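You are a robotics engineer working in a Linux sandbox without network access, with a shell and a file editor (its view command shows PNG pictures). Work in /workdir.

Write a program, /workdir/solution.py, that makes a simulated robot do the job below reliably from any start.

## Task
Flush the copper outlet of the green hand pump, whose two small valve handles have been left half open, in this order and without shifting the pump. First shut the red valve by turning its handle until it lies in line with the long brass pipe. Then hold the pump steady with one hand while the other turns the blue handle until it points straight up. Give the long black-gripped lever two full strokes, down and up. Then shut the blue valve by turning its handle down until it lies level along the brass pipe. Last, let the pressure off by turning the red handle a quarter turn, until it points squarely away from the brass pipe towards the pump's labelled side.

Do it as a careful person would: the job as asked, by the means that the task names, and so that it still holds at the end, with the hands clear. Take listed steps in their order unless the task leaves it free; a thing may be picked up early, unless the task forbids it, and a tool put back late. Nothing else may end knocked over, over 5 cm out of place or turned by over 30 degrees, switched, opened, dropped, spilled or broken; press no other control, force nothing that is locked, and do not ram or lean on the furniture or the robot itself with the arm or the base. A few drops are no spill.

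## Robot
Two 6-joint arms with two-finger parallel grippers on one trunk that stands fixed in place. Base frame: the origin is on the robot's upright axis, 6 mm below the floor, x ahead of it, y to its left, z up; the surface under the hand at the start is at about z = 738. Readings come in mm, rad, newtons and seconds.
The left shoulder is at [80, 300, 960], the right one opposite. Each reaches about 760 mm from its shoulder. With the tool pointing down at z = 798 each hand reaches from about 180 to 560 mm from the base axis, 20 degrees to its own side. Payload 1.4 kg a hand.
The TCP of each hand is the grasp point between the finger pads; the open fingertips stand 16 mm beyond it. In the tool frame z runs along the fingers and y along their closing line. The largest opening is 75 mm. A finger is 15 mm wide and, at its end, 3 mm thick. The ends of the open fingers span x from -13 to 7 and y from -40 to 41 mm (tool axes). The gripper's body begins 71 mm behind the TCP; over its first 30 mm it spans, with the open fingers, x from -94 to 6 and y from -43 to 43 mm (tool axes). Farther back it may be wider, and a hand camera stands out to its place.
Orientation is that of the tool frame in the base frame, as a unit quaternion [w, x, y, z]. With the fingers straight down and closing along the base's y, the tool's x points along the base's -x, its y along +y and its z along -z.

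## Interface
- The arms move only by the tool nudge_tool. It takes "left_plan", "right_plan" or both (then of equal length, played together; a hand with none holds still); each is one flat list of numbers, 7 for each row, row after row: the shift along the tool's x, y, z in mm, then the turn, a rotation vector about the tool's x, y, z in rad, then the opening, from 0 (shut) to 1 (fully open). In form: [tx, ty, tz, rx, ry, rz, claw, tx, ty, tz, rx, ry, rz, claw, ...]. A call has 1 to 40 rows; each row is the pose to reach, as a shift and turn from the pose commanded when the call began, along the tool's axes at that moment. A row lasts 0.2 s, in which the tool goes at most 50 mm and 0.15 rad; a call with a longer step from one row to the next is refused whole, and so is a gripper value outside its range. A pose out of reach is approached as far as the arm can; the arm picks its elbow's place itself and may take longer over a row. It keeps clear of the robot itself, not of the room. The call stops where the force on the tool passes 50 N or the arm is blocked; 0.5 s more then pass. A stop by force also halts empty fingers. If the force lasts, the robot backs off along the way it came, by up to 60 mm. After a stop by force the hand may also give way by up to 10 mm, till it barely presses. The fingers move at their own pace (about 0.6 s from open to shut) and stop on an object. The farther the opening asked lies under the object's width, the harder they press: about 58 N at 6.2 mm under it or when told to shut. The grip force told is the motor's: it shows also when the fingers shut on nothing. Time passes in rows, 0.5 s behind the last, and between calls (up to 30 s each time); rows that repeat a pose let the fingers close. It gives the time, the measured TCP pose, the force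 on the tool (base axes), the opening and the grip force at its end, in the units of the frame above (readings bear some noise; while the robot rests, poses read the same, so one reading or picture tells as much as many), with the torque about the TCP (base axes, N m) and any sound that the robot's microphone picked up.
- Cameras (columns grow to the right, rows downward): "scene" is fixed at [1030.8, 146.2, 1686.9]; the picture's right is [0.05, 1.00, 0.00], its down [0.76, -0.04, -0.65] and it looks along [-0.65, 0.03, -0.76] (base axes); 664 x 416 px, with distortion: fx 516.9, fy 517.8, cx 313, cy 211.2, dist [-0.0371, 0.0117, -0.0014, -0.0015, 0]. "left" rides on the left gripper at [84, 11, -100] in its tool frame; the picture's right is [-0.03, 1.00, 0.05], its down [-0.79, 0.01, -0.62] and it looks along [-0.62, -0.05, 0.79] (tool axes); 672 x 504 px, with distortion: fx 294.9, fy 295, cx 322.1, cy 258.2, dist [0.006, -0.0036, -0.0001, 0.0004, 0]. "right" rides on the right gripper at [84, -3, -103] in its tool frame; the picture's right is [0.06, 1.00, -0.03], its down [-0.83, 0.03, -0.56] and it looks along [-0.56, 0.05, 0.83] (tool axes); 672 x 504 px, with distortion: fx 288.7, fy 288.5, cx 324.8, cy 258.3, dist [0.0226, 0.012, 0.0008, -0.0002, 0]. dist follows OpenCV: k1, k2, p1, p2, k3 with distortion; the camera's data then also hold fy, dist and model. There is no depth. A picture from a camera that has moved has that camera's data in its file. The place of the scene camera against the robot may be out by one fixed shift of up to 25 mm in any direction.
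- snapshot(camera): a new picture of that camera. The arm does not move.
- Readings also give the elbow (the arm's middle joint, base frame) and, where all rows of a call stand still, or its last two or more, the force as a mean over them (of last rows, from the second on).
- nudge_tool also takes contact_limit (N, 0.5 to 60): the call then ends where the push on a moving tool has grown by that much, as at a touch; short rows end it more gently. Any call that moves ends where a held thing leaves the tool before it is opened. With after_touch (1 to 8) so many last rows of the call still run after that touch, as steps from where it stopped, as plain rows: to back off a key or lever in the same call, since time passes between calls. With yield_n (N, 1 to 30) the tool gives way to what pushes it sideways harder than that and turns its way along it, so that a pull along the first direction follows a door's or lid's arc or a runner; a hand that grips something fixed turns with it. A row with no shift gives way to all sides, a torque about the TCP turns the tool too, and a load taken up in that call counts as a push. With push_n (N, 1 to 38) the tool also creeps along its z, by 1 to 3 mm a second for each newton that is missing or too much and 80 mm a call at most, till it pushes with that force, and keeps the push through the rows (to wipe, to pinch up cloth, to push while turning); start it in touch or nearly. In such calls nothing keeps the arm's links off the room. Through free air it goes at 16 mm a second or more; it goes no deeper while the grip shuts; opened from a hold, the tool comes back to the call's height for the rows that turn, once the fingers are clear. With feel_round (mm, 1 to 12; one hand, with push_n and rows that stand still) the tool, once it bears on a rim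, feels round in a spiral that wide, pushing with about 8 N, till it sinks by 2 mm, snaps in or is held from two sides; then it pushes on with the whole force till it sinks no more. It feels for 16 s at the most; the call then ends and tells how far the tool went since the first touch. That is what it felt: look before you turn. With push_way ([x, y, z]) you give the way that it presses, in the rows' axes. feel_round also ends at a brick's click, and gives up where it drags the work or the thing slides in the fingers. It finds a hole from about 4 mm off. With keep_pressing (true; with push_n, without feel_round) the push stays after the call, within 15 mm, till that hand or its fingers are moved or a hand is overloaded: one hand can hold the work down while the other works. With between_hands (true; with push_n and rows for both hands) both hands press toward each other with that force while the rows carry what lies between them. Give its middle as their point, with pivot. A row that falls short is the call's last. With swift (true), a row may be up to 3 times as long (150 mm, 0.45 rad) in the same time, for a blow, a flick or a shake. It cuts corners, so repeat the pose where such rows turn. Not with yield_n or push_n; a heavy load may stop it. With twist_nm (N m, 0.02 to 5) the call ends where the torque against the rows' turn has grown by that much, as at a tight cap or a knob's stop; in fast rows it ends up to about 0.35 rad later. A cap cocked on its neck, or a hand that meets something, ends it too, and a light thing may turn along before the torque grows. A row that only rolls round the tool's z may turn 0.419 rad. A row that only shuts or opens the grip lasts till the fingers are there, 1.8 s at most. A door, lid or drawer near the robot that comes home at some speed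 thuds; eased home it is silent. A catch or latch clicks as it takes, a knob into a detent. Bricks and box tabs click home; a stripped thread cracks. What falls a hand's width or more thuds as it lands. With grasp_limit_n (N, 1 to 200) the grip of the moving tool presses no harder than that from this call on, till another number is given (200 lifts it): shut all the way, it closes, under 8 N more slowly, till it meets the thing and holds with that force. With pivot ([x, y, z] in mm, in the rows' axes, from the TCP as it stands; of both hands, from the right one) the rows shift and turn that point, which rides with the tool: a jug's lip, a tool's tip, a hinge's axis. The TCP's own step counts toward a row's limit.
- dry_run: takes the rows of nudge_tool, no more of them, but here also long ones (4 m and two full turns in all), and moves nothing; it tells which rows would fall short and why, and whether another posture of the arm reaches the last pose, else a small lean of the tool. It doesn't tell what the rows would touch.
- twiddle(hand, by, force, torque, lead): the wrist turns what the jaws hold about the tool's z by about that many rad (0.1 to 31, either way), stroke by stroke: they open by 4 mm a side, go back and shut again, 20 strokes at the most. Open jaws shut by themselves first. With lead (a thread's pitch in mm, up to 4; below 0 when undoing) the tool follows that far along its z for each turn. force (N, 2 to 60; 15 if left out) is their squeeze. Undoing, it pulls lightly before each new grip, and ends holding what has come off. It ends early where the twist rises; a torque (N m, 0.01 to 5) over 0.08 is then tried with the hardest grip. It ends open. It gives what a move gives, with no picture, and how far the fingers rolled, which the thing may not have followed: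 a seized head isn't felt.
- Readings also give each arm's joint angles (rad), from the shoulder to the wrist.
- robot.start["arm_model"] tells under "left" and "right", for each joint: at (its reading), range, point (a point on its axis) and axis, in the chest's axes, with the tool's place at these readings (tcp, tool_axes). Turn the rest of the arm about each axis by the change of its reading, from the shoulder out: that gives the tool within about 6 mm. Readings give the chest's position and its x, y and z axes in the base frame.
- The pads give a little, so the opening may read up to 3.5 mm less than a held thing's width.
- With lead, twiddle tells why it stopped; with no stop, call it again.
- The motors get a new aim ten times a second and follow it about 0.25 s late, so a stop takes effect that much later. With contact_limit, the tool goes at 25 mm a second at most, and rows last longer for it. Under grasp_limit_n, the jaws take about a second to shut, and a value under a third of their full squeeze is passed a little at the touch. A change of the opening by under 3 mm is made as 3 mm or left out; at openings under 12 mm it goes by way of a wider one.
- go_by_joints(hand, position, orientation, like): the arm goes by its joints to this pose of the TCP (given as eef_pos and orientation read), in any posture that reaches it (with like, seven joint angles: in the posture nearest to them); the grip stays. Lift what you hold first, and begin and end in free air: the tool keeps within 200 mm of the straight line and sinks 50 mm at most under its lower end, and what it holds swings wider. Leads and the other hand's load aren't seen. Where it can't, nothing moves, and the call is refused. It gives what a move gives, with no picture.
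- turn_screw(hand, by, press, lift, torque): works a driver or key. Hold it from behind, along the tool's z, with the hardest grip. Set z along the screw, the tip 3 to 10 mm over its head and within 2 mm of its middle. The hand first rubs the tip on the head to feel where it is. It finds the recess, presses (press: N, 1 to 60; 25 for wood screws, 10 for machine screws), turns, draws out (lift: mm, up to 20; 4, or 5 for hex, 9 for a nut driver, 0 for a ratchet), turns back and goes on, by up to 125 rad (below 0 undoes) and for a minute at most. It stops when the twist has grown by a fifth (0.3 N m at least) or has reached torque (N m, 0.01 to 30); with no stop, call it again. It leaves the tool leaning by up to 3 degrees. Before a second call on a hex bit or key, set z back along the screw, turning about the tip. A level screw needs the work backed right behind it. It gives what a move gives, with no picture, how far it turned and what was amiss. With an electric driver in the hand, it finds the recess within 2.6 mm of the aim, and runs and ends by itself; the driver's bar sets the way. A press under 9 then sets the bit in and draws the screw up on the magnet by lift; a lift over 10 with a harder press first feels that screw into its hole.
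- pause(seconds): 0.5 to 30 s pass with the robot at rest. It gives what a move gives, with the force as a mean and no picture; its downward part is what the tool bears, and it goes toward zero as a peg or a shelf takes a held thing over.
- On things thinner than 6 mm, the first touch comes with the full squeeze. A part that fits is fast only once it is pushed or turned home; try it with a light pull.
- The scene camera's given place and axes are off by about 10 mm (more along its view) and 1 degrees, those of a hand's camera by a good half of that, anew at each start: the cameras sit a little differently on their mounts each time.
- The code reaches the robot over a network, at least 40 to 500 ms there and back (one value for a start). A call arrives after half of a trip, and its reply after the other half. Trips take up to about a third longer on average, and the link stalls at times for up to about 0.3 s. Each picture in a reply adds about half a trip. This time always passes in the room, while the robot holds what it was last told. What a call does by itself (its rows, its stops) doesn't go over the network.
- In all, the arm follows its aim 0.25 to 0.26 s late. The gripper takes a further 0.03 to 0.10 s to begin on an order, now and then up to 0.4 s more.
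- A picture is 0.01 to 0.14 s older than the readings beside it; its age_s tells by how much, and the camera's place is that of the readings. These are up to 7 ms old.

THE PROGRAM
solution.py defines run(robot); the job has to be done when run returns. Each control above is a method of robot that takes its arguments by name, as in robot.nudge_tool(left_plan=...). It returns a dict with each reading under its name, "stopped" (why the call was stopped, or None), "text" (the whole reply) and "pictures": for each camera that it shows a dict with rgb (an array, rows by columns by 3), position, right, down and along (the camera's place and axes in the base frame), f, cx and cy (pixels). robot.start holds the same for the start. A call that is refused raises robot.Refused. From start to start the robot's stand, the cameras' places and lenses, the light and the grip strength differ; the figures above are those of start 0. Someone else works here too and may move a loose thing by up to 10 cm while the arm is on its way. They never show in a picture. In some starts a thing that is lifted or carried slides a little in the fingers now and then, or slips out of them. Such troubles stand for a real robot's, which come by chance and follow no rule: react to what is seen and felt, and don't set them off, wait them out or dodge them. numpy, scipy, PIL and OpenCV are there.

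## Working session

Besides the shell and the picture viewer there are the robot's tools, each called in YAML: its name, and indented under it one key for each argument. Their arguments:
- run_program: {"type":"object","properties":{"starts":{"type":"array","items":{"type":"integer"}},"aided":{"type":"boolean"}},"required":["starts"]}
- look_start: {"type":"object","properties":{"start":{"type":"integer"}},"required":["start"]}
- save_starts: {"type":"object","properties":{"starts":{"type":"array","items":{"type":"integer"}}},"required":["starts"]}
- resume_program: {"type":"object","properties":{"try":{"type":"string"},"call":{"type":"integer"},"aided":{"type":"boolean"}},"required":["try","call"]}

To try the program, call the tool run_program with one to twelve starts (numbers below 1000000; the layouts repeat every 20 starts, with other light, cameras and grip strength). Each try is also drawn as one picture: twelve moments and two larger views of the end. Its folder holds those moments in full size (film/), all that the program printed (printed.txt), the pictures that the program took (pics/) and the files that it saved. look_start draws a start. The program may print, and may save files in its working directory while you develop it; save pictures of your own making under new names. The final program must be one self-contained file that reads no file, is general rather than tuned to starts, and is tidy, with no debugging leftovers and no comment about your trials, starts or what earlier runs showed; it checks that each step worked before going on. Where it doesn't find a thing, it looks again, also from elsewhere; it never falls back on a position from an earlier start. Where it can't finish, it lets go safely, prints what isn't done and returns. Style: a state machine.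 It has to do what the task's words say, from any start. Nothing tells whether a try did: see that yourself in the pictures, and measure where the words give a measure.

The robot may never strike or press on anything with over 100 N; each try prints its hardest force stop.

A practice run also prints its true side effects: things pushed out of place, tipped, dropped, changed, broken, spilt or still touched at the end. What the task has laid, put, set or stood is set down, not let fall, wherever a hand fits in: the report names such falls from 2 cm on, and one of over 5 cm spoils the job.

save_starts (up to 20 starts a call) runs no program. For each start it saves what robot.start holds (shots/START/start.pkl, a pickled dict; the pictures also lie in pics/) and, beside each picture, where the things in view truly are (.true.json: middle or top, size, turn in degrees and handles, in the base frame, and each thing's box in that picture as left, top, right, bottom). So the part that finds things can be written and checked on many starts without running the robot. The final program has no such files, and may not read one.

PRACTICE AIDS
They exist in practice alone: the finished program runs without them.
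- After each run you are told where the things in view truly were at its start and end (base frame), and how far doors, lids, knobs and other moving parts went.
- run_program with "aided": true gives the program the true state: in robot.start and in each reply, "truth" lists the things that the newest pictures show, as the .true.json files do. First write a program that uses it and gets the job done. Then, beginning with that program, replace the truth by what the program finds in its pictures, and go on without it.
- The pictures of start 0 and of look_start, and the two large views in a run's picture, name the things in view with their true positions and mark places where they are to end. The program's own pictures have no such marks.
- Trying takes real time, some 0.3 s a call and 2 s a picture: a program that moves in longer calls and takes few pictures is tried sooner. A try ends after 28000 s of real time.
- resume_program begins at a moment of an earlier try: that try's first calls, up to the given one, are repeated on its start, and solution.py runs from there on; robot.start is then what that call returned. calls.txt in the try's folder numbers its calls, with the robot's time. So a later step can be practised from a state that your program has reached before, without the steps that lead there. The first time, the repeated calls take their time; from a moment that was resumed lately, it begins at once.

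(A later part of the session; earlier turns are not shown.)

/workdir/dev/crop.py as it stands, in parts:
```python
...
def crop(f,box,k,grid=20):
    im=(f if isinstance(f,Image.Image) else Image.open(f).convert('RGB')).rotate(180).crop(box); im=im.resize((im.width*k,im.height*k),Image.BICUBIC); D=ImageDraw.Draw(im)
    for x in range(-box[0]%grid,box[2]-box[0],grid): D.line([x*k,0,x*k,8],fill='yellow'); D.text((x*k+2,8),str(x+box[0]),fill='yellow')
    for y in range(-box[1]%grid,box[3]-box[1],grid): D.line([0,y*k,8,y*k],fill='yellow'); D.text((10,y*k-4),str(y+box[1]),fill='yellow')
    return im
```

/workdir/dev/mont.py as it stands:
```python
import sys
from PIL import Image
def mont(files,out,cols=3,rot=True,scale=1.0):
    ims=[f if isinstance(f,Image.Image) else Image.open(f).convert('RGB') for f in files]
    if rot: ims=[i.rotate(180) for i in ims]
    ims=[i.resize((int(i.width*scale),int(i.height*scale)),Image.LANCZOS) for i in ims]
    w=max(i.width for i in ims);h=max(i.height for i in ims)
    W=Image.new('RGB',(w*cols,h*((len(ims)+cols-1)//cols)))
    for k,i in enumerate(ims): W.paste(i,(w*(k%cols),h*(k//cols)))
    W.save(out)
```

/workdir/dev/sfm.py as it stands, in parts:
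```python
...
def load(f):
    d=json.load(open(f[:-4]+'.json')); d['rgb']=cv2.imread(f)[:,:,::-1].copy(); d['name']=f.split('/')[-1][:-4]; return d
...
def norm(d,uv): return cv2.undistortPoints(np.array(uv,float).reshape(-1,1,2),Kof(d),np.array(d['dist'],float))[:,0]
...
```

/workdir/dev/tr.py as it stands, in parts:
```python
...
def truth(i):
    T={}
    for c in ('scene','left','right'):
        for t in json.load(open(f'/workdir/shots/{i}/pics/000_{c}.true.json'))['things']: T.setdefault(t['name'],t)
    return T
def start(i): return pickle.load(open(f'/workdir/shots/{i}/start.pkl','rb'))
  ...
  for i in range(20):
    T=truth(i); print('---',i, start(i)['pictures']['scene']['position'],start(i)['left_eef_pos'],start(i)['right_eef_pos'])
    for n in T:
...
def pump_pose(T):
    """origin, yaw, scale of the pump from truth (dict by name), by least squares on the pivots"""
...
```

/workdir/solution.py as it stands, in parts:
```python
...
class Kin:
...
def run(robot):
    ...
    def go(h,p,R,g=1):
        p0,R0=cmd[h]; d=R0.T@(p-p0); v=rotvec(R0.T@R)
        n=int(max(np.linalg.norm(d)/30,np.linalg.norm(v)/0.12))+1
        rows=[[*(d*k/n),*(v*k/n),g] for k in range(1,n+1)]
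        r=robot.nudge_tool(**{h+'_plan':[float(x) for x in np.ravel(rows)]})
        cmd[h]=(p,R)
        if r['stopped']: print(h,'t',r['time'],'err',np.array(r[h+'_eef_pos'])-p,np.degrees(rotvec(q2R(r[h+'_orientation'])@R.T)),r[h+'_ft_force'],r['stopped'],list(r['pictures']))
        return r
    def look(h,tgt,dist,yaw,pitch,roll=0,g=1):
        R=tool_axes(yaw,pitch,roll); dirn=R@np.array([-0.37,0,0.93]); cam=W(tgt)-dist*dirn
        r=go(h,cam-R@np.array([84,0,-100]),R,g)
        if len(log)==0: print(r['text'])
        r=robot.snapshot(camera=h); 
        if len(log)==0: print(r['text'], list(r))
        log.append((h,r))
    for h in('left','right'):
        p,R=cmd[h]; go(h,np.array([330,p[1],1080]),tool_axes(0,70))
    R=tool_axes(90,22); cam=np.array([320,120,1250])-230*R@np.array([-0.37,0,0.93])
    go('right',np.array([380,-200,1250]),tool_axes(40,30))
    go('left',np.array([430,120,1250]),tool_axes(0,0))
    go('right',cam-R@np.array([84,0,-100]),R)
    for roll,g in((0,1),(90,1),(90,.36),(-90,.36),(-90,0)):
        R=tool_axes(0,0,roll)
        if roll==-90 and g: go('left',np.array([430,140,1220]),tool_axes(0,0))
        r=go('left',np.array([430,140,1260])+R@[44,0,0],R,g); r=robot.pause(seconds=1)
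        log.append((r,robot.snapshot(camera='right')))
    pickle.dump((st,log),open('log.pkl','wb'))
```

View /workdir/pics/z.png

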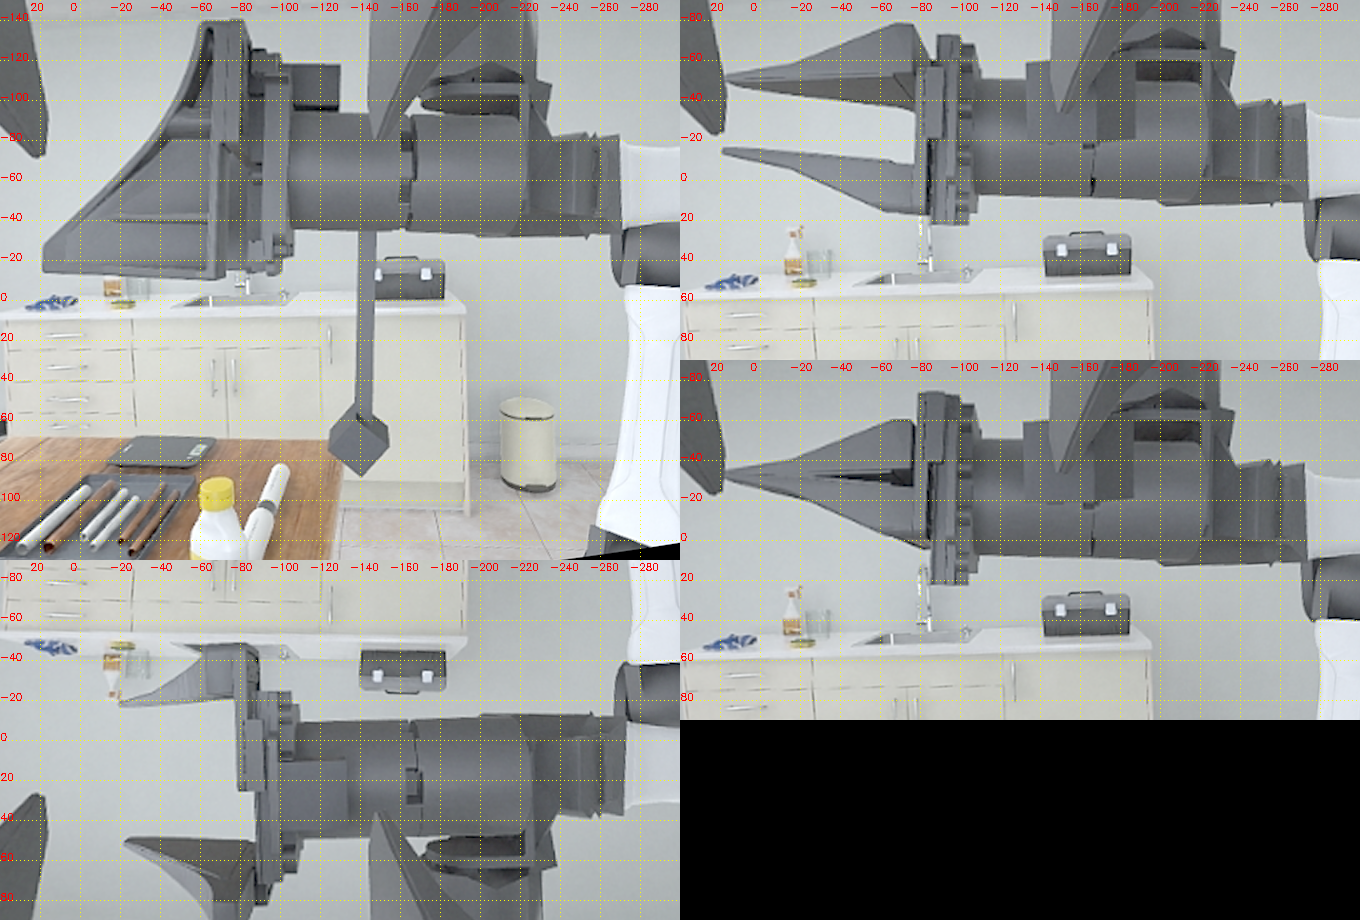

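```bash
mkdir -p /workdir/src && cd /workdir/src && cat > a_head.py <<'E'
import cv2
import numpy as np
from scipy.optimize import least_squares
from scipy.spatial import ConvexHull
from scipy.spatial.transform import Rotation

X, Y, Z = np.eye(3)
HANDS = ("left", "right")


class Trouble(Exception):
    """A step could not be done; the text says why."""


# ---------------------------------------------------------------- geometry

def unit(v):
    return v / np.linalg.norm(v, axis=-1, keepdims=True)


def rot(vector):
    return Rotation.from_rotvec(vector).as_matrix()


def rotvec(matrix):
    return Rotation.from_matrix(matrix).as_rotvec()


class Pose:
    """A rigid frame: axes R (as columns) and origin p."""

    def __init__(self, R=None, p=(0, 0, 0)):
        self.R = np.eye(3) if R is None else R
        self.p = np.array(p, float)

    def __matmul__(self, other):
        return Pose(self.R @ other.R, self(other.p))

    def __call__(self, points):
        return np.asarray(points, float) @ self.R.T + self.p

    def inv(self):
        return Pose(self.R.T, -self.p @ self.R)

    def shifted(self, shift):
        return Pose(self.R, self.p + shift)

    def turned(self, vector, about):
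        R = rot(vector)
        return Pose(R @ self.R, about + R @ (self.p - about))

    def toward(self, other, share):
        turn = rotvec(other.R @ self.R.T)
        return Pose(rot(share * turn) @ self.R, self.p + share * (other.p - self.p))


def tool_axes(yaw, pitch, roll=0.0):
    """Axes of a tool that points `yaw` degrees to the left and `pitch` degrees below level."""
    yaw, pitch, roll = np.radians([yaw, pitch, roll])
    return rot(Z * yaw) @ rot(Y * (np.pi / 2 + pitch)) @ rot(Z * roll)


class Solid:
    """A convex body of one material; `joint` names the hinge that it turns with."""

    def __init__(self, corners, material, joint=None):
        self.corners, self.material, self.joint = np.array(corners, float), material, joint
        hull = ConvexHull(self.corners)
        self.planes = np.unique(hull.equations.round(6), axis=0)
        edges = []
        for face, neighbours in enumerate(hull.neighbors):
            for k, other in enumerate(neighbours):
                normals = hull.equations[[face, other], :3]
                if face < other and normals[0] @ normals[1] < 0.9999:
                    a, b = self.corners[np.delete(hull.simplices[face], k)]
                    count = int(np.ceil(np.linalg.norm(b - a) / (1.5 if joint else 3.0)))
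                    edges += [[a + (b - a) * (i + 0.5) / count, (b - a) / count, *normals]
                              for i in range(count)]
        self.edges = np.array(edges)    # per piece of edge: middle, length vector, both face normals
        self.middle = self.corners.mean(0)
        self.radius = np.linalg.norm(self.corners - self.middle, axis=1).max()

    def outline(self, eye):
        """The pieces of edge that form the body's outline as seen from `eye`."""
        facing = np.einsum("nk,nfk->nf", eye - self.edges[:, 0], self.edges[:, 2:])
        return self.edges[facing[:, 0] * facing[:, 1] < 0]

    def hit(self, eye, rays):
        """How far each unit ray from `eye` goes until it meets the body (inf for a miss)."""
        depth = np.full(len(rays), np.inf)
        to_middle = self.middle - eye
        near = to_middle @ to_middle - (rays @ to_middle) ** 2 < self.radius ** 2
        slope = rays[near] @ self.planes[:, :3].T + 1e-12
        reach = -(self.planes[:, :3] @ eye + self.planes[:, 3]) / slope
        enter = np.where(slope < 0, reach, 0).max(1, initial=0)
        leave = np.where(slope > 0, reach, np.inf).min(1, initial=np.inf)
        depth[near] = np.where(enter < leave, enter, np.inf)
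        return depth

    def distance(self, points):
        """A lower bound of each point's distance from the body."""
        return (points @ self.planes[:, :3].T + self.planes[:, 3]).max(1)


def box(xs, ys, zs):
    return [(x, y, z) for x in xs for y in ys for z in zs]


def rod(a, b, radius, sides=20):
    a, b = np.array(a, float), np.array(b, float)
    u = unit(np.cross(b - a, Z if abs(unit(b - a)[2]) < 0.5 else X))
    v = np.cross(unit(b - a), u)
    turns = np.arange(sides) * 2 * np.pi / sides
    ring = radius * (np.outer(np.cos(turns), u) + np.outer(np.sin(turns), v))
    return np.vstack([a + ring, b + ring])


def tub(half_x, half_y, radius, bottom, top):
    return np.vstack([rod((x, y, bottom), (x, y, top), radius)
                      for x in (radius - half_x, half_x - radius)
                      for y in (radius - half_y, half_y - radius)])

E
cat > b_model.py <<'E'

# ---------------------------------------------------------------- the pump's shape
# Model frame: origin under the tank's middle, -x out of the labelled side, y along the brass
# pipe towards the gauge, z up. Lengths are proportions; the real size is measured.

class Hinge:
    """A turning part. Its angle is in degrees; at 0 it points along -y."""

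    def __init__(self, pivot, axis, travel):
        self.pivot, self.axis, self.travel = np.array(pivot, float), axis, travel

    def at(self, angle):
        return Pose().turned(self.axis * np.radians(angle), self.pivot)


HINGES = {"red": Hinge((-48, 40, 171), -Z, 90.0),
          "blue": Hinge((-71, -110, 173), -X, 90.0),
          "lever": Hinge((40, 160, 205), -X, 36.0)}

PUMP = [
    Solid(tub(83, 168, 28, 0, 120), "green"),
    Solid(tub(85, 170, 30, 118, 123), "green"),
    Solid(box((-83.3, -83), (-85, 85), (26, 78)), "white"),
    Solid(box((-83.3, -83), (-85, 85), (78, 94)), "black"),
    Solid(rod((-48, -150, 146), (-48, 128, 146), 7.5), "brass"),
    *[Solid(box((-48 - h, -48 + h), (y - h, y + h), (146 - h, 146 + h)), "brass")
      for y, h in ((128, 12), (40, 11), (-30, 11), (-70, 10), (-110, 11))],
    Solid(rod((-48, -70, 146), (0, -70, 146), 8), "brass"),
    Solid(rod((-48, 105, 146), (40, 105, 146), 7.5), "brass"),
    Solid(rod((-48, -30, 157), (-48, -30, 167), 11), "brass"),
    Solid(rod((-48, -30, 167), (-48, -30, 182.5), 15.5), "brass"),
    Solid(rod((-48, 40, 115), (-48, 40, 135), 3), "copper"),
    Solid(rod((-48, -110, 157), (-48, -110, 186), 11), "steel"),
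    Solid(rod((-48, -110, 186), (-48, -110, 196), 12.5), "brass"),
    Solid(rod((-48, -110, 196), (-48, -110, 250), 7.5), "copper"),
    Solid(box((-57, -39), (-164, -150), (123, 157)), "steel"),
    Solid(rod((-48, 128, 158), (-48, 128, 181), 7.5), "brass"),
    Solid(rod((-61, 128, 205), (-36, 128, 205), 25.5, 48), "steel"),
    *[Solid(rod((x, y, 123), (x, y, 126.5), 4.3, 10), "steel")
      for x, y in ((-66, 158), (-70, 80), (-66, -153), (66, -153), (70, 80))],
    Solid(rod((40, 105, 123), (40, 105, 176), 15), "brass"),
    Solid(box((30, 50), (150, 170), (123, 215)), "steel"),
    Solid(box((-54.5, -41.5), (-8, 26), (168, 174)), "red", "red"),
    Solid(box((-54, -42), (26, 46), (169.5, 171.5)), "steel", "red"),
    Solid(box((-74, -68), (-169, -126), (166.5, 179.5)), "blue", "blue"),
    Solid(box((-71.5, -69.5), (-126, -104), (167, 179)), "steel", "blue"),
    Solid(box((37, 43), (-40, 160), (195, 215)), "steel", "lever"),
    Solid(rod((40, -40, 205), (40, -155, 205), 13), "black", "lever"),
    Solid(rod((40, -35, 205), (40, -41, 205), 16), "black", "lever"),
]

E
cat > c_vision.py <<'E'

# ---------------------------------------------------------------- seeing the pump

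MATERIALS = ("green", "brass", "copper", "red", "blue", "white", "steel", "black")
HUES = {"green": (172, 38, 0.06), "brass": (50, 17, 0.25), "copper": (24, 16, 0.25),
        "red": (0, 14, 0.35), "blue": (222, 20, 0.3)}     # hue, its spread, least saturation


def ramp(value, low, high):
    return np.clip((value - low) / (high - low), 0, 1)


def sample(image, pixels):
    """Bilinear values of `image` at an array of (column, row) pairs."""
    flat = pixels.reshape(-1, 2).astype(np.float32)
    padded = np.resize(flat, (-(-len(flat) // 1024), 1024, 2))
    values = cv2.remap(image, padded, None, cv2.INTER_LINEAR)
    return values.reshape(-1, *image.shape[2:])[:len(flat)].reshape(*pixels.shape[:-1], *image.shape[2:])


def hand_solids(gap):
    """The fingers and the gripper's body in the tool frame."""
    fingers = []
    for side in (-1, 1):
        pad, tip, root = (side * (gap / 2 + t) for t in (0, 3, 22))
        fingers.append(Solid(box((-8, 6), (pad, tip), (16,)) + box((-85, 6), (pad, root), (-58, -71)), "hand"))
    return fingers + [Solid(box((-94, 6), (-45, 45), (-103, -66)), "hand")]


class Picture:
    """One camera picture, with how much each pixel looks like each of the pump's materials."""

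    def __init__(self, data):
        self.rgb = np.asarray(data["rgb"])
        self.focal = np.array([data["f"], data.get("fy", data["f"])])
        self.centre = np.array([data["cx"], data["cy"]])
        self.dist = np.array(data.get("dist", np.zeros(5)), float)
        axes = np.array([data["right"], data["down"], data["along"]]).T
        self.pose = Pose(Rotation.from_matrix(axes).as_matrix(), data["position"])
        self.free = np.zeros(self.rgb.shape[:2], np.float32)
        self.free[3:-3, 3:-3] = 1
        self.log = np.log(cv2.GaussianBlur(self.rgb.astype(np.float32), (0, 0), 0.6) + 10)
        self.looks = self._classify()

    def _classify(self):
        light = self.log.mean(2)
        tint = self.log - light[..., None]
        usable = tint[(light > np.median(light)) & (self.rgb.max(2) < 250)]
        cast = np.zeros(3, np.float32)
        for spread in (0.3, 0.15, 0.1):
            greys = usable[np.linalg.norm(usable - cast, axis=1) < spread]
            cast = np.median(greys, axis=0) if len(greys) > 200 else cast
        r, g, b = np.moveaxis(tint - cast, 2, 0)
        u, v = r - (g + b) / 2, (g - b) * 0.866
        hue, saturation = np.degrees(np.arctan2(v, u)), np.hypot(u, v)
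        looks = {name: np.exp(-0.5 * (((hue - middle + 180) % 360 - 180) / spread) ** 4)
                 * ramp(saturation, 0.5 * least, 1.7 * least) for name, (middle, spread, least) in HUES.items()}
        grey = ramp(-saturation, -0.5, -0.25)
        light = light - np.percentile(light, 85)
        looks["white"] = grey * ramp(light, -1.7, -0.9)
        looks["steel"] = grey * ramp(light, -1.8, -1.0)
        looks["black"] = grey * ramp(-light, 0.6, 1.1)
        return np.stack([looks[name] for name in MATERIALS]).astype(np.float32)

    def project(self, points):
        """Pixels of points given in the camera's frame."""
        xy = np.clip(points[..., :2] / np.maximum(points[..., 2:], 1.0), -2, 2)
        x, y = xy[..., 0], xy[..., 1]
        k1, k2, p1, p2, k3 = self.dist
        r2 = x * x + y * y
        lens = np.minimum(r2, 2.5)
        gain = 1 + lens * (k1 + lens * (k2 + lens * k3))
        bent = np.stack([x * gain + 2 * p1 * x * y + p2 * (r2 + 2 * x * x),
                         y * gain + p1 * (r2 + 2 * y * y) + 2 * p2 * x * y], -1)
        return bent * self.focal + self.centre

    def hide(self, points, margin):
        """Leave out the part of the picture that a convex body (camera frame) covers."""
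        hull = cv2.convexHull(self.project(points).astype(np.int32))
        cv2.fillConvexPoly(self.free, hull, 0)
        cv2.polylines(self.free, [hull], True, 0, 2 * margin)

    def look(self, materials, pixels):
        """How much the pixels of each row look like that row's material."""
        height, width = self.free.shape
        inside = np.clip(pixels, 0, (width - 1, height - 1))
        inside[..., 1] += (materials * height).reshape(-1, *[1] * (pixels.ndim - 2))
        return sample(self.looks.reshape(-1, width), inside)


class Outline:
    """The borders between materials that a camera at `camera` (model frame) should see."""

    def __init__(self, picture, camera, angles):
        poses = [HINGES[s.joint].at(angles[s.joint]) if s.joint else Pose() for s in PUMP]
        points, spans, sides, owners = [], [], [], []
        for index, (solid, pose) in enumerate(zip(PUMP, poses)):
            eye = pose.inv()(camera.p)
            edges = solid.outline(eye)
            side = unit(np.cross(edges[:, 1], edges[:, 0] - eye))
            side *= np.sign(((edges[:, 0] - solid.middle) * side).sum(1))[:, None]
            points.append(pose(edges[:, 0]))
            spans.append(edges[:, 1] @ pose.R.T)
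            sides.append(side @ pose.R.T)
            owners.append(np.full(len(edges), index))
        points, spans, sides, owners = map(np.concatenate, (points, spans, sides, owners))
        step = sides * np.linalg.norm(points - camera.p, axis=1)[:, None] / picture.focal[0]
        rays = unit(np.vstack([points + k * step for k in (-1.5, -0.2, 0.5, 2.5)]) - camera.p)
        depths = np.array([s.hit(p.inv()(camera.p), rays @ p.R) for s, p in zip(PUMP, poses)])
        first = np.where(np.isfinite(depths.min(0)), depths.argmin(0), -1).reshape(4, -1)
        material = np.array([MATERIALS.index(s.material) for s in PUMP] + [-1])[first]
        to_camera = camera.inv()
        pixels = picture.project(to_camera(points))
        keep = ((first[1] == owners) & (material[0] == material[1]) & (material[2] != material[1])
                & (material[3] != material[1]) & (sample(picture.free, pixels) > 0.99))
        self.points, self.owners, self.pixels = points[keep], owners[keep], pixels[keep]
        self.inner, self.outer = material[1, keep], material[3, keep]
        self.joints = np.array([s.joint or "" for s in PUMP])[self.owners]
        along = picture.project(to_camera(self.points + spans[keep])) - self.pixels
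        outward = picture.project(to_camera(self.points + step[keep])) - self.pixels
        self.weights = np.minimum(np.linalg.norm(along, axis=1) / 3, 1)
        self.normals = unit(along[:, ::-1] * (1, -1) + 1e-9)
        self.normals *= np.sign((self.normals * outward).sum(1))[:, None]

    def search(self, picture, reach):
        """For each border point, the evidence of such a border at offsets along its normal."""
        offsets = np.arange(-reach - 2, reach + 2.01, 0.5)
        pixels = self.pixels[:, None] + offsets[:, None] * self.normals[:, None]
        colours = sample(picture.log, pixels)
        own = picture.look(self.inner, pixels)
        other = picture.look(np.maximum(self.outer, 0), pixels)
        change = colours[:, 5:-3] - colours[:, 3:-5] + 0.5 * (colours[:, 6:-2] - colours[:, 2:-6])
        brighter = change.mean(2)
        tinted = np.linalg.norm(change - brighter[..., None], axis=2)
        contrast = np.hypot(brighter, 1.5 * tinted)
        known = (self.outer >= 0)[:, None]
        coloured = (self.inner < len(HUES))[:, None]
        fitting = own[:, :-8] * np.where(known, 0.25 + 0.75 * other[:, 8:], 1)
        fitting *= np.where(coloured, 1 - 0.9 * own[:, 8:], 1)
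        fitting *= np.where((self.inner == MATERIALS.index("white"))[:, None], brighter < 0, 1)
        fitting *= np.where((self.inner == MATERIALS.index("black"))[:, None], brighter > 0, 1)
        before, here, after = contrast[:, :-2], contrast[:, 1:-1], contrast[:, 2:]
        peak = (here > before) & (here >= after) & (sample(picture.free, pixels[:, 5:-5]) > 0.99)
        fine = 0.25 * (after - before) / np.maximum(2 * here - before - after, 1e-6)
        evidence = peak * fitting[:, 1:-1] * here ** 2 / (here ** 2 + 0.2 ** 2)
        return offsets[5:-5] + np.clip(fine, -0.25, 0.25), evidence


class Sighting:
    """The camera's pose in the model frame and the hinges' angles, fitted to one picture."""

    def __init__(self, picture, camera, angles):
        self.picture, self.camera, self.angles = picture, camera, dict(angles)
        self.match, self.support, self.information = 0.0, 0.0, np.zeros((6, 6))

    def refine(self, blurs=(8, 5, 3, 2, 1.2, 0.8)):
        for blur in blurs:
            outline = Outline(self.picture, self.camera, self.angles)
            if len(outline.points) < 30:
                self.match = self.support = 0.0
                break
            offsets, evidence = outline.search(self.picture, np.ceil(2.5 * blur + 1))
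            self._settle(outline, offsets, evidence, blur)
        return self

    def _settle(self, outline, offsets, evidence, blur):
        """Move the camera and the hinges until the outline lies on the borders found."""
        picture, points, normals = self.picture, outline.points.copy(), outline.normals
        damping = np.diag([0.02] * 3 + [1500] * 3 + [100] * 3) * blur ** 2 / 4
        for _ in range(8):
            local = self.camera.inv()(points)
            pixels = picture.project(local)
            errors = offsets - ((pixels - outline.pixels) * normals).sum(1)[:, None]
            shares = evidence * np.exp(-0.5 * (errors / blur) ** 2)
            total = shares.sum(1)
            error = (shares * errors).sum(1) / (total + 1e-9)
            weight = outline.weights * total / (total + 0.15)
            slope = np.stack([((picture.project(local + 0.1 * axis) - pixels) * normals).sum(1) * 10
                              for axis in (X, Y, Z)], 1) @ self.camera.R.T
            turning = [(outline.joints == name) * (np.cross(h.axis, points - h.pivot) * slope).sum(1)
                       for name, h in HINGES.items()]
            jacobian = np.column_stack([-slope, np.cross(slope, points - self.camera.p), *turning])
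            normal = jacobian.T @ (weight[:, None] * jacobian)
            step = np.linalg.solve(normal + damping, jacobian.T @ (weight * error))
            self.camera = Pose(rot(step[3:6]) @ self.camera.R, self.camera.p + step[:3])
            for (name, hinge), turn in zip(HINGES.items(), np.degrees(step[6:])):
                self.angles[name] += turn
                points[outline.joints == name] = hinge.at(turn)(points[outline.joints == name])
        fixed = outline.joints == ""
        self.support = weight[fixed].sum()
        self.match = self.support / max(outline.weights[fixed].sum(), 1)
        self.information = jacobian[fixed, :6].T @ (weight[fixed, None] * jacobian[fixed, :6])
        self.dbg = outline, error, weight, slope, points

E
cd ../dev && cat > lib.py <<'E'
import glob,pickle,json
for _f in sorted(glob.glob('/workdir/src/*.py')): exec(compile(open(_f).read(),_f,'exec'))
from tr import truth,start,pump_pose
from mont import mont,Image
np.set_printoptions(precision=2,suppress=True,linewidth=200)
def draw(S,k=2,crop=True):
    pic=S.picture; O=Outline(pic,S.camera,S.angles)
    im=cv2.resize((pic.rgb*(0.6+0.4*pic.free[...,None])).astype(np.uint8),None,fx=k,fy=k,interpolation=cv2.INTER_CUBIC)
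    if not len(O.points): return Image.fromarray(im)
    off,ev=O.search(pic,3); g=(ev*np.exp(-.5*off**2)).sum(1)
    for p,w in zip(O.pixels,g):
        x,y=np.round((p+.5)*k-.5).astype(int); im[y:y+1+(k>1),x:x+1+(k>1)]=(0,255,0) if w>.15 else (255,0,255)
    im=Image.fromarray(im)
    if crop: im=im.crop((*np.maximum(O.pixels.min(0)-15,0)*k,*np.minimum(O.pixels.max(0)+15,pic.rgb.shape[1::-1])*k))
    return im
def tool_of(r,h):
    q=r[h+'_orientation']; return Pose(Rotation.from_quat([*q[1:],q[0]]).as_matrix(),r[h+'_eef_pos'])
E
cat > t2.py <<'E'
from lib import *; import time
P=pickle.load(open('sfm.pkl','rb')); o,a,s=pump_pose(truth(0)); Rp=rot(Z*a); st=start(0); SS=[]
for d in P:
    h=d['name'][4:]; pic=Picture(d); mount=tool_of(st,h).inv()@Picture(st['pictures'][h]).pose
    for b in hand_solids({'009':0,'012':37}.get(d['name'][:3],75)): pic.hide(mount.inv()(b.corners),8)
    t=time.time(); S=Sighting(pic,Pose(Rp.T@rot([0,-.04,.04])@d['R'],Rp.T@(d['C']-o)/s),dict(red=45,blue=45,lever=36)).refine()
    print(d['name'],round(S.match,2),round(S.support),np.array(list(S.angles.values())),np.degrees(rotvec(Rp@S.camera.R@pic.pose.R.T)),o+s*Rp@S.camera.p-pic.pose.p,round(time.time()-t,2)); SS.append(S)
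mont([draw(SS[k]) for k in(1,10)],'/workdir/pics/z.png',2)
E
python3 t2.py
```

```text
005_left 0.51 371 [49.64 44.64 36.32] [-1.4  -6.67  0.68] [-13.99   7.49 -18.39] 0.26
007_left 0.46 408 [46.29 41.84 36.23] [-0.53 -6.11  1.11] [-14.72  -0.26 -10.55] 0.25
009_left 0.47 405 [44.99 41.16 37.18] [-0.25 -5.83  1.86] [-14.25  -2.27  -8.52] 0.28
012_left 0.45 363 [46.28 43.12 36.25] [-0.67 -5.86  1.72] [-12.67  -1.65  -7.43] 0.22
014_left 0.47 233 [47.96 45.93 36.8 ] [-1.97 -5.59  0.75] [-8.33  2.54 -9.89] 0.22
016_left 0.47 268 [58.01 43.68 36.8 ] [-1.27 -6.96 -0.09] [ -8.96   3.81 -11.26] 0.24
019_left 0.48 330 [46.81 39.6  35.83] [-1.88 -5.43  0.5 ] [-19.06   3.06   6.55] 0.26
022_left 0.47 367 [47.02 41.15 36.77] [-1.56 -5.74  0.6 ] [-19.02  -2.97  -1.72] 0.28
024_left 0.53 422 [46.55 40.03 37.16] [ 0.15 -6.11  1.73] [-15.65   0.41  -9.81] 0.26
028_right 0.54 378 [43.85 43.46 35.78] [-2.12  1.6   0.04] [ 11.82  -0.69 -10.47] 0.37
031_right 0.52 428 [43.37 43.47 36.07] [-1.62  2.13  0.03] [ 8.79  2.88 -7.85] 0.33
033_right 0.55 429 [45.33 45.09 36.15] [-2.26  1.69  0.01] [13.63 -3.46 -4.87] 0.29
```

View /workdir/pics/z.png

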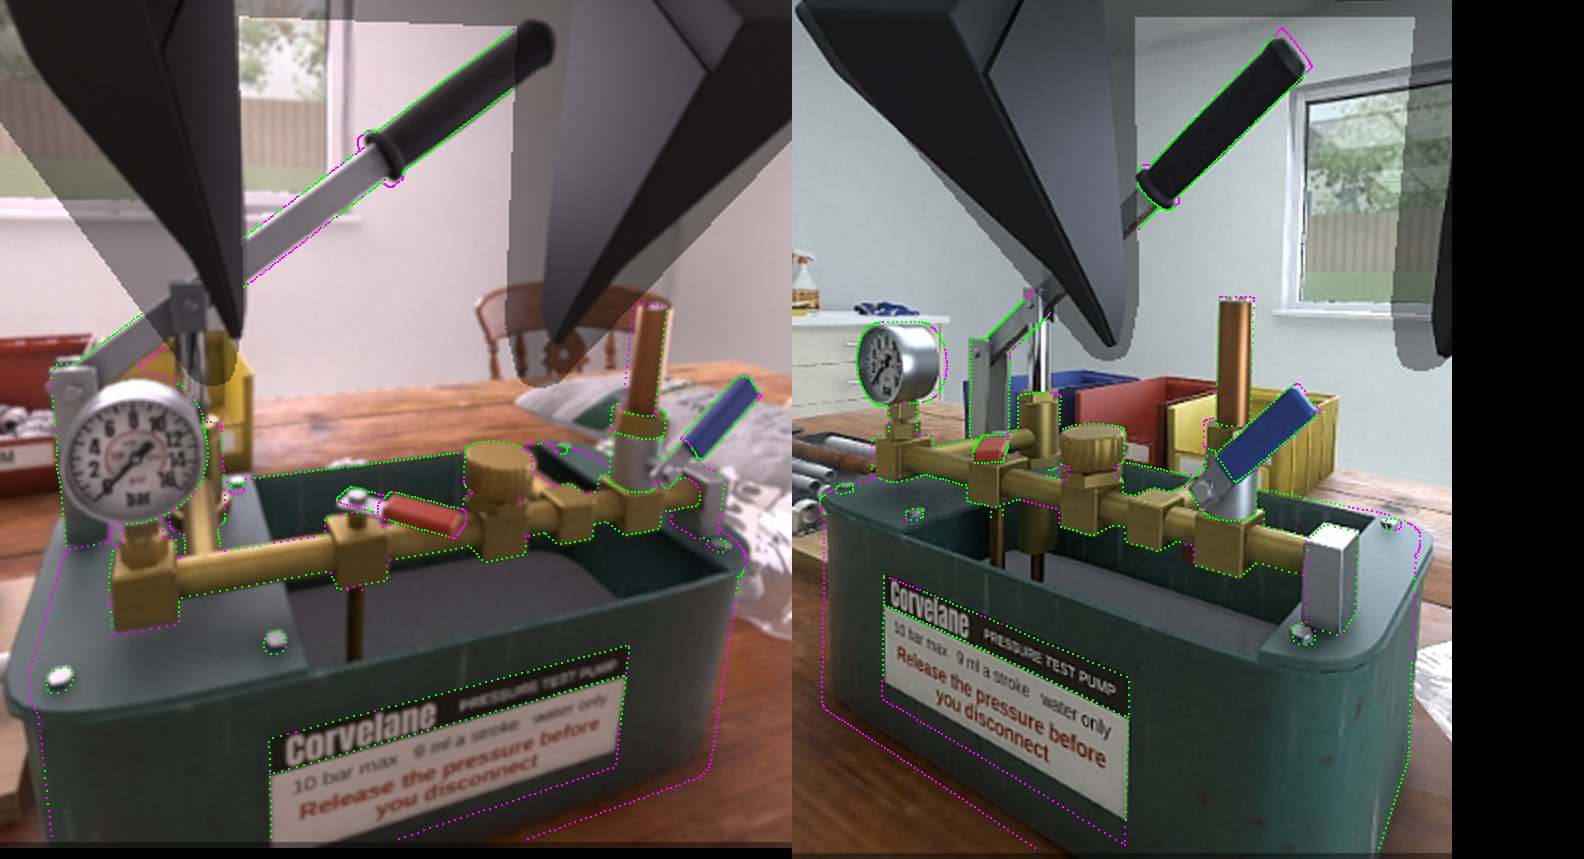

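```bash
cd /workdir
python3 - <<'E'
s=open('solution.py').read()
s=s[:s.index("    for h in('left','right'):\n        p,R=cmd[h]; go(h,np.array([330")]
s+='''    for h in('left','right'):
        p,R=cmd[h]; go(h,np.array([300,p[1],950]),R); go(h,np.array([300,p[1]*.8,1080]),tool_axes(0,80)); go(h,np.array([380,p[1]*.7,1200]),tool_axes(0,55))
    def at(h,pt,yaw,pitch,roll=0,g=1,back=0):
        R=tool_axes(yaw,pitch,roll); r=go(h,W(pt)-back*R[:,2],R,g); r=robot.pause(seconds=0.5); r.pop('truth',0)
        log.append((h,r,robot.snapshot(camera=h)['pictures'][h],cmd[h]))
    L,Rr='left','right'
    at(L,[-250,100,330],-15,55,0,0)
    at(L,[-170,50,260],-18,52,0,0)
    at(L,[-120,25,210],-18,50,0,0)
    at(L,[-50,0,215],-18,48,0,0)
    at(L,[-130,90,200],-10,45,0,.5)
    at(L,[-140,60,330],-22,25,0,1)
    at(L,[-60,20,335],-22,10,60,1)
    at(L,[-110,20,335],-22,10,0,1)
    at(L,[-110,40,335],-30,20,-60,1)
    go(L,np.array([380,230,1200]),tool_axes(0,55))
    at(Rr,[-260,-160,330],28,55,0,0)
    at(Rr,[-170,-150,260],18,40,0,1)
    at(Rr,[-130,-150,225],14,16,40,.5)
    at(Rr,[-130,-120,235],5,20,0,.5)
    at(Rr,[-140,-150,245],18,16,-40,.5)
    pickle.dump((st,log),open('log.pkl','wb'))
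'''
open('solution.py','w').write(s)
E
```

```text
(no output)
```

run_program:
  starts: [4,9,10,17]
  aided: true

```text
start 4: the program ran to its end; ended at 58 s after 49 calls; force stops 0; side effects: none; picture: runs/004_start4/film.png
truly, at the start (base frame, mm): red release valve middle [557.0, 24.0, 965.0], turned to 45.0 degrees (shut 0.0, open 90.0); green test pump middle [624.0, -2.0, 918.0], turned -93.0 degrees; blue stub valve middle [544.0, -136.0, 993.0], turned to 45.0 degrees (shut 0.0, open 90.0); pump lever middle [665.0, -9.0, 1125.0], turned to -0.0 degrees (shut 0.0, open 36.0); narrow waste elbow middle [367.0, -411.0, 811.0], turned -38.0 degrees; wide waste elbow middle [481.0, -453.0, 814.0], turned -62.0 degrees; small clip jaw middle [651.0, 256.0, 828.0], turned to -5.0 degrees (shut -5.0, open 20.0); front right small clip lid middle [660.0, 255.0, 835.0], turned to -0.0 degrees (shut 0.0, open 150.0); swept waste tee middle [543.0, -518.0, 813.0], turned -58.0 degrees; small double pipe clip middle [615.0, -475.0, 797.0], turned -69.0 degrees; front left small clip lid middle [669.0, 400.0, 835.0], turned to -0.0 degrees (shut 0.0, open 150.0); wide waste pipe middle [491.0, 576.0, 811.0], turned -93.0 degrees; back right small clip lid middle [700.0, 253.0, 835.0], turned to -0.0 degrees (shut 0.0, open 150.0); long plastic pipe middle [704.0, 325.0, 826.0], turned -93.0 degrees; swept waste bend middle [390.0, -607.0, 814.0], turned 177.0 degrees; back left small clip lid middle [709.0, 398.0, 835.0], turned to -0.0 degrees (shut 0.0, open 150.0)
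truly, at the end (base frame, mm): red release valve middle [557.0, 24.0, 965.0], turned to 45.0 degrees (shut 0.0, open 90.0); green test pump middle [624.0, -2.0, 918.0], turned -93.0 degrees; blue stub valve middle [544.0, -136.0, 993.0], turned to 45.0 degrees (shut 0.0, open 90.0); pump lever middle [665.0, -9.0, 1125.0], turned to -0.0 degrees (shut 0.0, open 36.0); brass blanking cap middle [573.0, -31.0, 970.0], turned -93.0 degrees; pump gauge needle middle [571.0, 134.0, 1001.0], turned to 0.0 degrees (shut 0.0, open 270.0); pump piston middle [672.0, 104.0, 997.0], slid to 0.0 (shut 0.0, open 43.0); swept waste tee middle [543.0, -518.0, 813.0], turned -58.0 degrees; clear pipe clip bag middle [713.0, -325.0, 821.0], turned -93.0 degrees; front right small clip lid middle [660.0, 255.0, 835.0], turned to -0.0 degrees (shut 0.0, open 150.0); swept waste bend middle [390.0, -607.0, 814.0], turned 177.0 degrees
truly, parts that move: red release valve turns from 0 (shut) to 90 (open) degrees: 45 at the start, 45 to 45 on the way, 45 at the end; blue stub valve turns from 0 (shut) to 90 (open) degrees: 45 at the start, 45 to 45 on the way, 45 at the end; pump lever turns from 0 (shut) to 36 (open) degrees: -0 at the start, -0 to -0 on the way, -0 at the end; small clip jaw turns from -5 (shut) to 20 (open) degrees: -5 at the start, -5 to -5 on the way, -5 at the end; front right small clip lid turns from 0 (shut) to 150 (open) degrees: -0 at the start, -0 to -0 on the way, -0 at the end; front left small clip lid turns from 0 (shut) to 150 (open) degrees: -0 at the start, -0 to -0 on the way, -0 at the end; back right small clip lid turns from 0 (shut) to 150 (open) degrees: -0 at the start, -0 to -0 on the way, -0 at the end; back left small clip lid turns from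 0 (shut) to 150 (open) degrees: -0 at the start, -0 to -0 on the way, -0 at the end

start 9: the program ran to its end; ended at 62 s after 49 calls; force stops 0; side effects: none; picture: runs/004_start9/film.png
truly, at the start (base frame, mm): red release valve middle [628.0, 77.0, 853.0], turned to 45.0 degrees (shut 0.0, open 90.0); green test pump middle [687.0, 52.0, 811.0], turned -95.0 degrees; blue stub valve middle [612.0, -66.0, 877.0], turned to 45.0 degrees (shut 0.0, open 90.0); pump lever middle [723.0, 45.0, 995.0], turned to -0.0 degrees (shut 0.0, open 36.0); narrow waste elbow middle [444.0, -314.0, 715.0], turned -22.0 degrees; wide waste elbow middle [550.0, -346.0, 718.0], turned -64.0 degrees; waste pipe adaptor middle [558.0, -449.0, 717.0], turned -95.0 degrees; swept waste tee middle [604.0, -406.0, 718.0], turned -60.0 degrees; swept waste bend middle [455.0, -530.0, 718.0], turned -127.0 degrees; small clip jaw middle [668.0, -341.0, 703.0], turned to -5.0 degrees (shut -5.0, open 20.0); small double pipe clip middle [669.0, -369.0, 703.0], turned -71.0 degrees; valve cap middle [598.0, -522.0, 732.0], turned -95.0 degrees; small loose clip left lid middle [677.0, -347.0, 703.0], turned to -0.0 degrees (shut 0.0, open 150.0); air admittance valve middle [598.0, -522.0, 713.0], turned -95.0 degrees; large push-fit elbow collet middle [544.0, -558.0, 713.0], slid to -0.0 (shut 0.0, open 1.0); large loose clip left lid middle [657.0, -439.0, 703.0], turned to 97.0 degrees (shut 0.0, open 150.0)
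truly, at the end (base frame, mm): red release valve middle [628.0, 77.0, 853.0], turned to 45.0 degrees (shut 0.0, open 90.0); green test pump middle [687.0, 52.0, 811.0], turned -95.0 degrees; blue stub valve middle [612.0, -66.0, 877.0], turned to 45.0 degrees (shut 0.0, open 90.0); pump lever middle [723.0, 45.0, 995.0], turned to -0.0 degrees (shut 0.0, open 36.0); narrow waste elbow middle [444.0, -314.0, 715.0], turned -22.0 degrees; wide waste elbow middle [550.0, -346.0, 718.0], turned -64.0 degrees; brass blanking cap middle [640.0, 28.0, 857.0], turned -95.0 degrees; swept waste tee middle [604.0, -406.0, 718.0], turned -60.0 degrees; small clip jaw middle [668.0, -341.0, 703.0], turned to -5.0 degrees (shut -5.0, open 20.0); waste pipe adaptor middle [558.0, -449.0, 717.0], turned -95.0 degrees; pump gauge needle middle [642.0, 174.0, 885.0], turned to 0.0 degrees (shut 0.0, open 270.0); small loose clip left lid middle [677.0, -347.0, 703.0], turned to -0.0 degrees (shut 0.0, open 150.0); sundries drawer middle [681.0, 80.0, 609.0], slid to 0.0 (shut 0.0, open 314.0); small double pipe clip middle [669.0, -369.0, 703.0], turned -71.0 degrees; clear pipe clip bag middle [759.0, -237.0, 725.0], turned -95.0 degrees; small loose clip right lid middle [688.0, -381.0, 703.0], turned to -0.0 degrees (shut 0.0, open 150.0)
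truly, parts that move: red release valve turns from 0 (shut) to 90 (open) degrees: 45 at the start, 45 to 45 on the way, 45 at the end; blue stub valve turns from 0 (shut) to 90 (open) degrees: 45 at the start, 45 to 45 on the way, 45 at the end; pump lever turns from 0 (shut) to 36 (open) degrees: -0 at the start, -0 to -0 on the way, -0 at the end; small clip jaw turns from -5 (shut) to 20 (open) degrees: -5 at the start, -5 to -5 on the way, -5 at the end; small loose clip left lid turns from 0 (shut) to 150 (open) degrees: -0 at the start, -0 to -0 on the way, -0 at the end; large push-fit elbow collet slides from 0 (shut) to 1 (open) mm: -0 at the start, -0 to -0 on the way, -0 at the end; large loose clip left lid turns from 0 (shut) to 150 (open) degrees: 97 at the start, 97 to 97 on the way, 97 at the end; large push-fit coupler collet slides from 0 (shut) to 1 (open) mm: -0 at the start, -0 to -0 on the way, -0 at the end

start 10: the program ran to its end; ended at 58 s after 49 calls; force stops 0; side effects: none; picture: runs/004_start10/film.png
truly, at the start (base frame, mm): red release valve middle [513.0, 100.0, 1009.0], turned to 45.0 degrees (shut 0.0, open 90.0); green test pump middle [586.0, 83.0, 961.0], turned -85.0 degrees; blue stub valve middle [523.0, -67.0, 1038.0], turned to 45.0 degrees (shut 0.0, open 90.0); pump lever middle [629.0, 82.0, 1175.0], turned to -0.0 degrees (shut 0.0, open 36.0); narrow waste elbow middle [398.0, -338.0, 849.0], turned 21.0 degrees; thick bleach bottle middle [382.0, 402.0, 968.0], turned -165.0 degrees; furniture polish can middle [510.0, -278.0, 931.0], turned -110.0 degrees; wide waste elbow middle [506.0, -401.0, 852.0], turned -54.0 degrees; lid middle [510.0, -278.0, 1030.0], turned -110.0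 degrees; waste pipe adaptor middle [535.0, -518.0, 851.0], turned -85.0 degrees; swept waste tee middle [580.0, -459.0, 852.0], turned -50.0 degrees; brass blanking cap middle [537.0, 46.0, 1014.0], turned -85.0 degrees; small double pipe clip middle [648.0, -403.0, 834.0], turned -61.0 degrees; pump piston middle [619.0, 199.0, 1042.0], slid to 0.0 (shut 0.0, open 44.0); small loose clip left lid middle [652.0, -377.0, 834.0], turned to -0.0 degrees (shut 0.0, open 150.0); long plastic pipe middle [619.0, 431.0, 865.0], turned -85.0 degrees
truly, at the end (base frame, mm): red release valve middle [513.0, 100.0, 1009.0], turned to 45.0 degrees (shut 0.0, open 90.0); green test pump middle [586.0, 83.0, 961.0], turned -85.0 degrees; blue stub valve middle [523.0, -67.0, 1038.0], turned to 45.0 degrees (shut 0.0, open 90.0); pump lever middle [629.0, 82.0, 1175.0], turned to -0.0 degrees (shut 0.0, open 36.0); pump gauge needle middle [511.0, 214.0, 1047.0], turned to 0.0 degrees (shut 0.0, open 270.0); thick bleach bottle middle [382.0, 402.0, 968.0], turned -165.0 degrees; furniture polish can middle [510.0, -278.0, 931.0], turned -110.0 degrees; narrow waste elbow middle [398.0, -338.0, 849.0], turned 21.0 degrees; lid middle [510.0, -278.0, 1030.0], turned -110.0 degrees; brass blanking cap middle [538.0, 46.0, 1014.0], turned -85.0 degrees; pump piston middle [619.0, 199.0, 1042.0], slid to 0.0 (shut 0.0, open 44.0); wide waste elbow middle [506.0, -401.0, 852.0], turned -54.0 degrees; small loose clip left lid middle [652.0, -377.0, 834.0], turned to -0.0 degrees (shut 0.0, open 150.0); clear pipe clip bag middle [725.0, -235.0, 860.0], turned -85.0 degrees; swept waste tee middle [580.0, -459.0, 852.0], turned -50.0 degrees; pipe clip board middle [647.0, 434.0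, 851.0], turned -85.0 degrees
truly, parts that move: red release valve turns from 0 (shut) to 90 (open) degrees: 45 at the start, 45 to 45 on the way, 45 at the end; blue stub valve turns from 0 (shut) to 90 (open) degrees: 45 at the start, 45 to 45 on the way, 45 at the end; pump lever turns from 0 (shut) to 36 (open) degrees: -0 at the start, -0 to -0 on the way, -0 at the end; pump piston slides from 0 (shut) to 44 (open) mm: 0 at the start, 0 to 0 on the way, 0 at the end; small loose clip left lid turns from 0 (shut) to 150 (open) degrees: -0 at the start, -0 to -0 on the way, -0 at the end; small loose clip right lid turns from 0 (shut) to 150 (open) degrees: -0 at the start, -0 to -0 on the way, -0 at the end; small clip jaw turns from -5 (shut) to 20 (open) degrees: -5 at the start, -5 to -5 on the way, -5 at the end; front right small clip lid turns from 0 (shut) to 150 (open) degrees: -0 at the start, -0 to -0 on the way, -0 at the end

start 17: the program ran to its end; ended at 54 s after 49 calls; force stops 0; side effects: none; picture: runs/004_start17/film.png
truly, at the start (base frame, mm): red release valve middle [570.0, 63.0, 983.0], turned to 45.0 degrees (shut 0.0, open 90.0); green test pump middle [639.0, 36.0, 935.0], turned -93.0 degrees; blue stub valve middle [558.0, -102.0, 1011.0], turned to 45.0 degrees (shut 0.0, open 90.0); pump lever middle [681.0, 29.0, 1146.0], turned to -0.0 degrees (shut 0.0, open 36.0); narrow waste elbow middle [373.0, -403.0, 825.0], turned -40.0 degrees; wide waste elbow middle [497.0, -425.0, 828.0], turned -62.0 degrees; swept waste tee middle [562.0, -492.0, 828.0], turned -58.0 degrees; waste pipe adaptor middle [510.0, -543.0, 827.0], turned -93.0 degrees; front right small clip lid middle [673.0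, 300.0, 850.0], turned to -0.0 degrees (shut 0.0, open 150.0); small double pipe clip middle [635.0, -446.0, 811.0], turned -69.0 degrees; back right small clip lid middle [714.0, 298.0, 850.0], turned to -0.0 degrees (shut 0.0, open 150.0); front left small clip lid middle [680.0, 448.0, 850.0], turned to -0.0 degrees (shut 0.0, open 150.0); long plastic pipe middle [717.0, 372.0, 841.0], turned -93.0 degrees; clear pipe clip bag middle [733.0, -292.0, 836.0], turned -93.0 degrees; pump piston middle [686.0, 145.0, 1015.0], slid to 0.0 (shut 0.0, open 43.0); back left small clip lid middle [721.0, 446.0, 850.0], turned to -0.0 degrees (shut 0.0, open 150.0)
truly, at the end (base frame, mm): red release valve middle [570.0, 63.0, 983.0], turned to 45.0 degrees (shut 0.0, open 90.0); green test pump middle [639.0, 36.0, 935.0], turned -93.0 degrees; blue stub valve middle [558.0, -102.0, 1011.0], turned to 45.0 degrees (shut 0.0, open 90.0); pump lever middle [681.0, 29.0, 1146.0], turned to -0.0 degrees (shut 0.0, open 36.0); brass blanking cap middle [587.0, 7.0, 988.0], turned -93.0 degrees; pump gauge needle middle [583.0, 174.0, 1020.0], turned to 0.0 degrees (shut 0.0, open 270.0); pump piston middle [686.0, 145.0, 1015.0], slid to 0.0 (shut 0.0, open 43.0); swept waste tee middle [562.0, -492.0, 828.0], turned -58.0 degrees; clear pipe clip bag middle [733.0, -292.0, 836.0], turned -93.0 degrees; front right small clip lid middle [673.0, 300.0, 850.0], turned to -0.0 degrees (shut 0.0, open 150.0); waste pipe adaptor middle [510.0, -543.0, 827.0], turned -93.0 degrees
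truly, parts that move: red release valve turns from 0 (shut) to 90 (open) degrees: 45 at the start, 45 to 45 on the way, 45 at the end; blue stub valve turns from 0 (shut) to 90 (open) degrees: 45 at the start, 45 to 45 on the way, 45 at the end; pump lever turns from 0 (shut) to 36 (open) degrees: -0 at the start, -0 to -0 on the way, -0 at the end; front right small clip lid turns from 0 (shut) to 150 (open) degrees: -0 at the start, -0 to -0 on the way, -0 at the end; back right small clip lid turns from 0 (shut) to 150 (open) degrees: -0 at the start, -0 to -0 on the way, -0 at the end; front left small clip lid turns from 0 (shut) to 150 (open) degrees: -0 at the start, -0 to -0 on the way, -0 at the end; pump piston slides from 0 (shut) to 43 (open) mm: 0 at the start, 0 to 0 on the way, 0 at the end; back left small clip lid turns from 0 (shut) to 150 (open) degrees: -0 at the start, -0 to -0 on the way, -0 at the end
```

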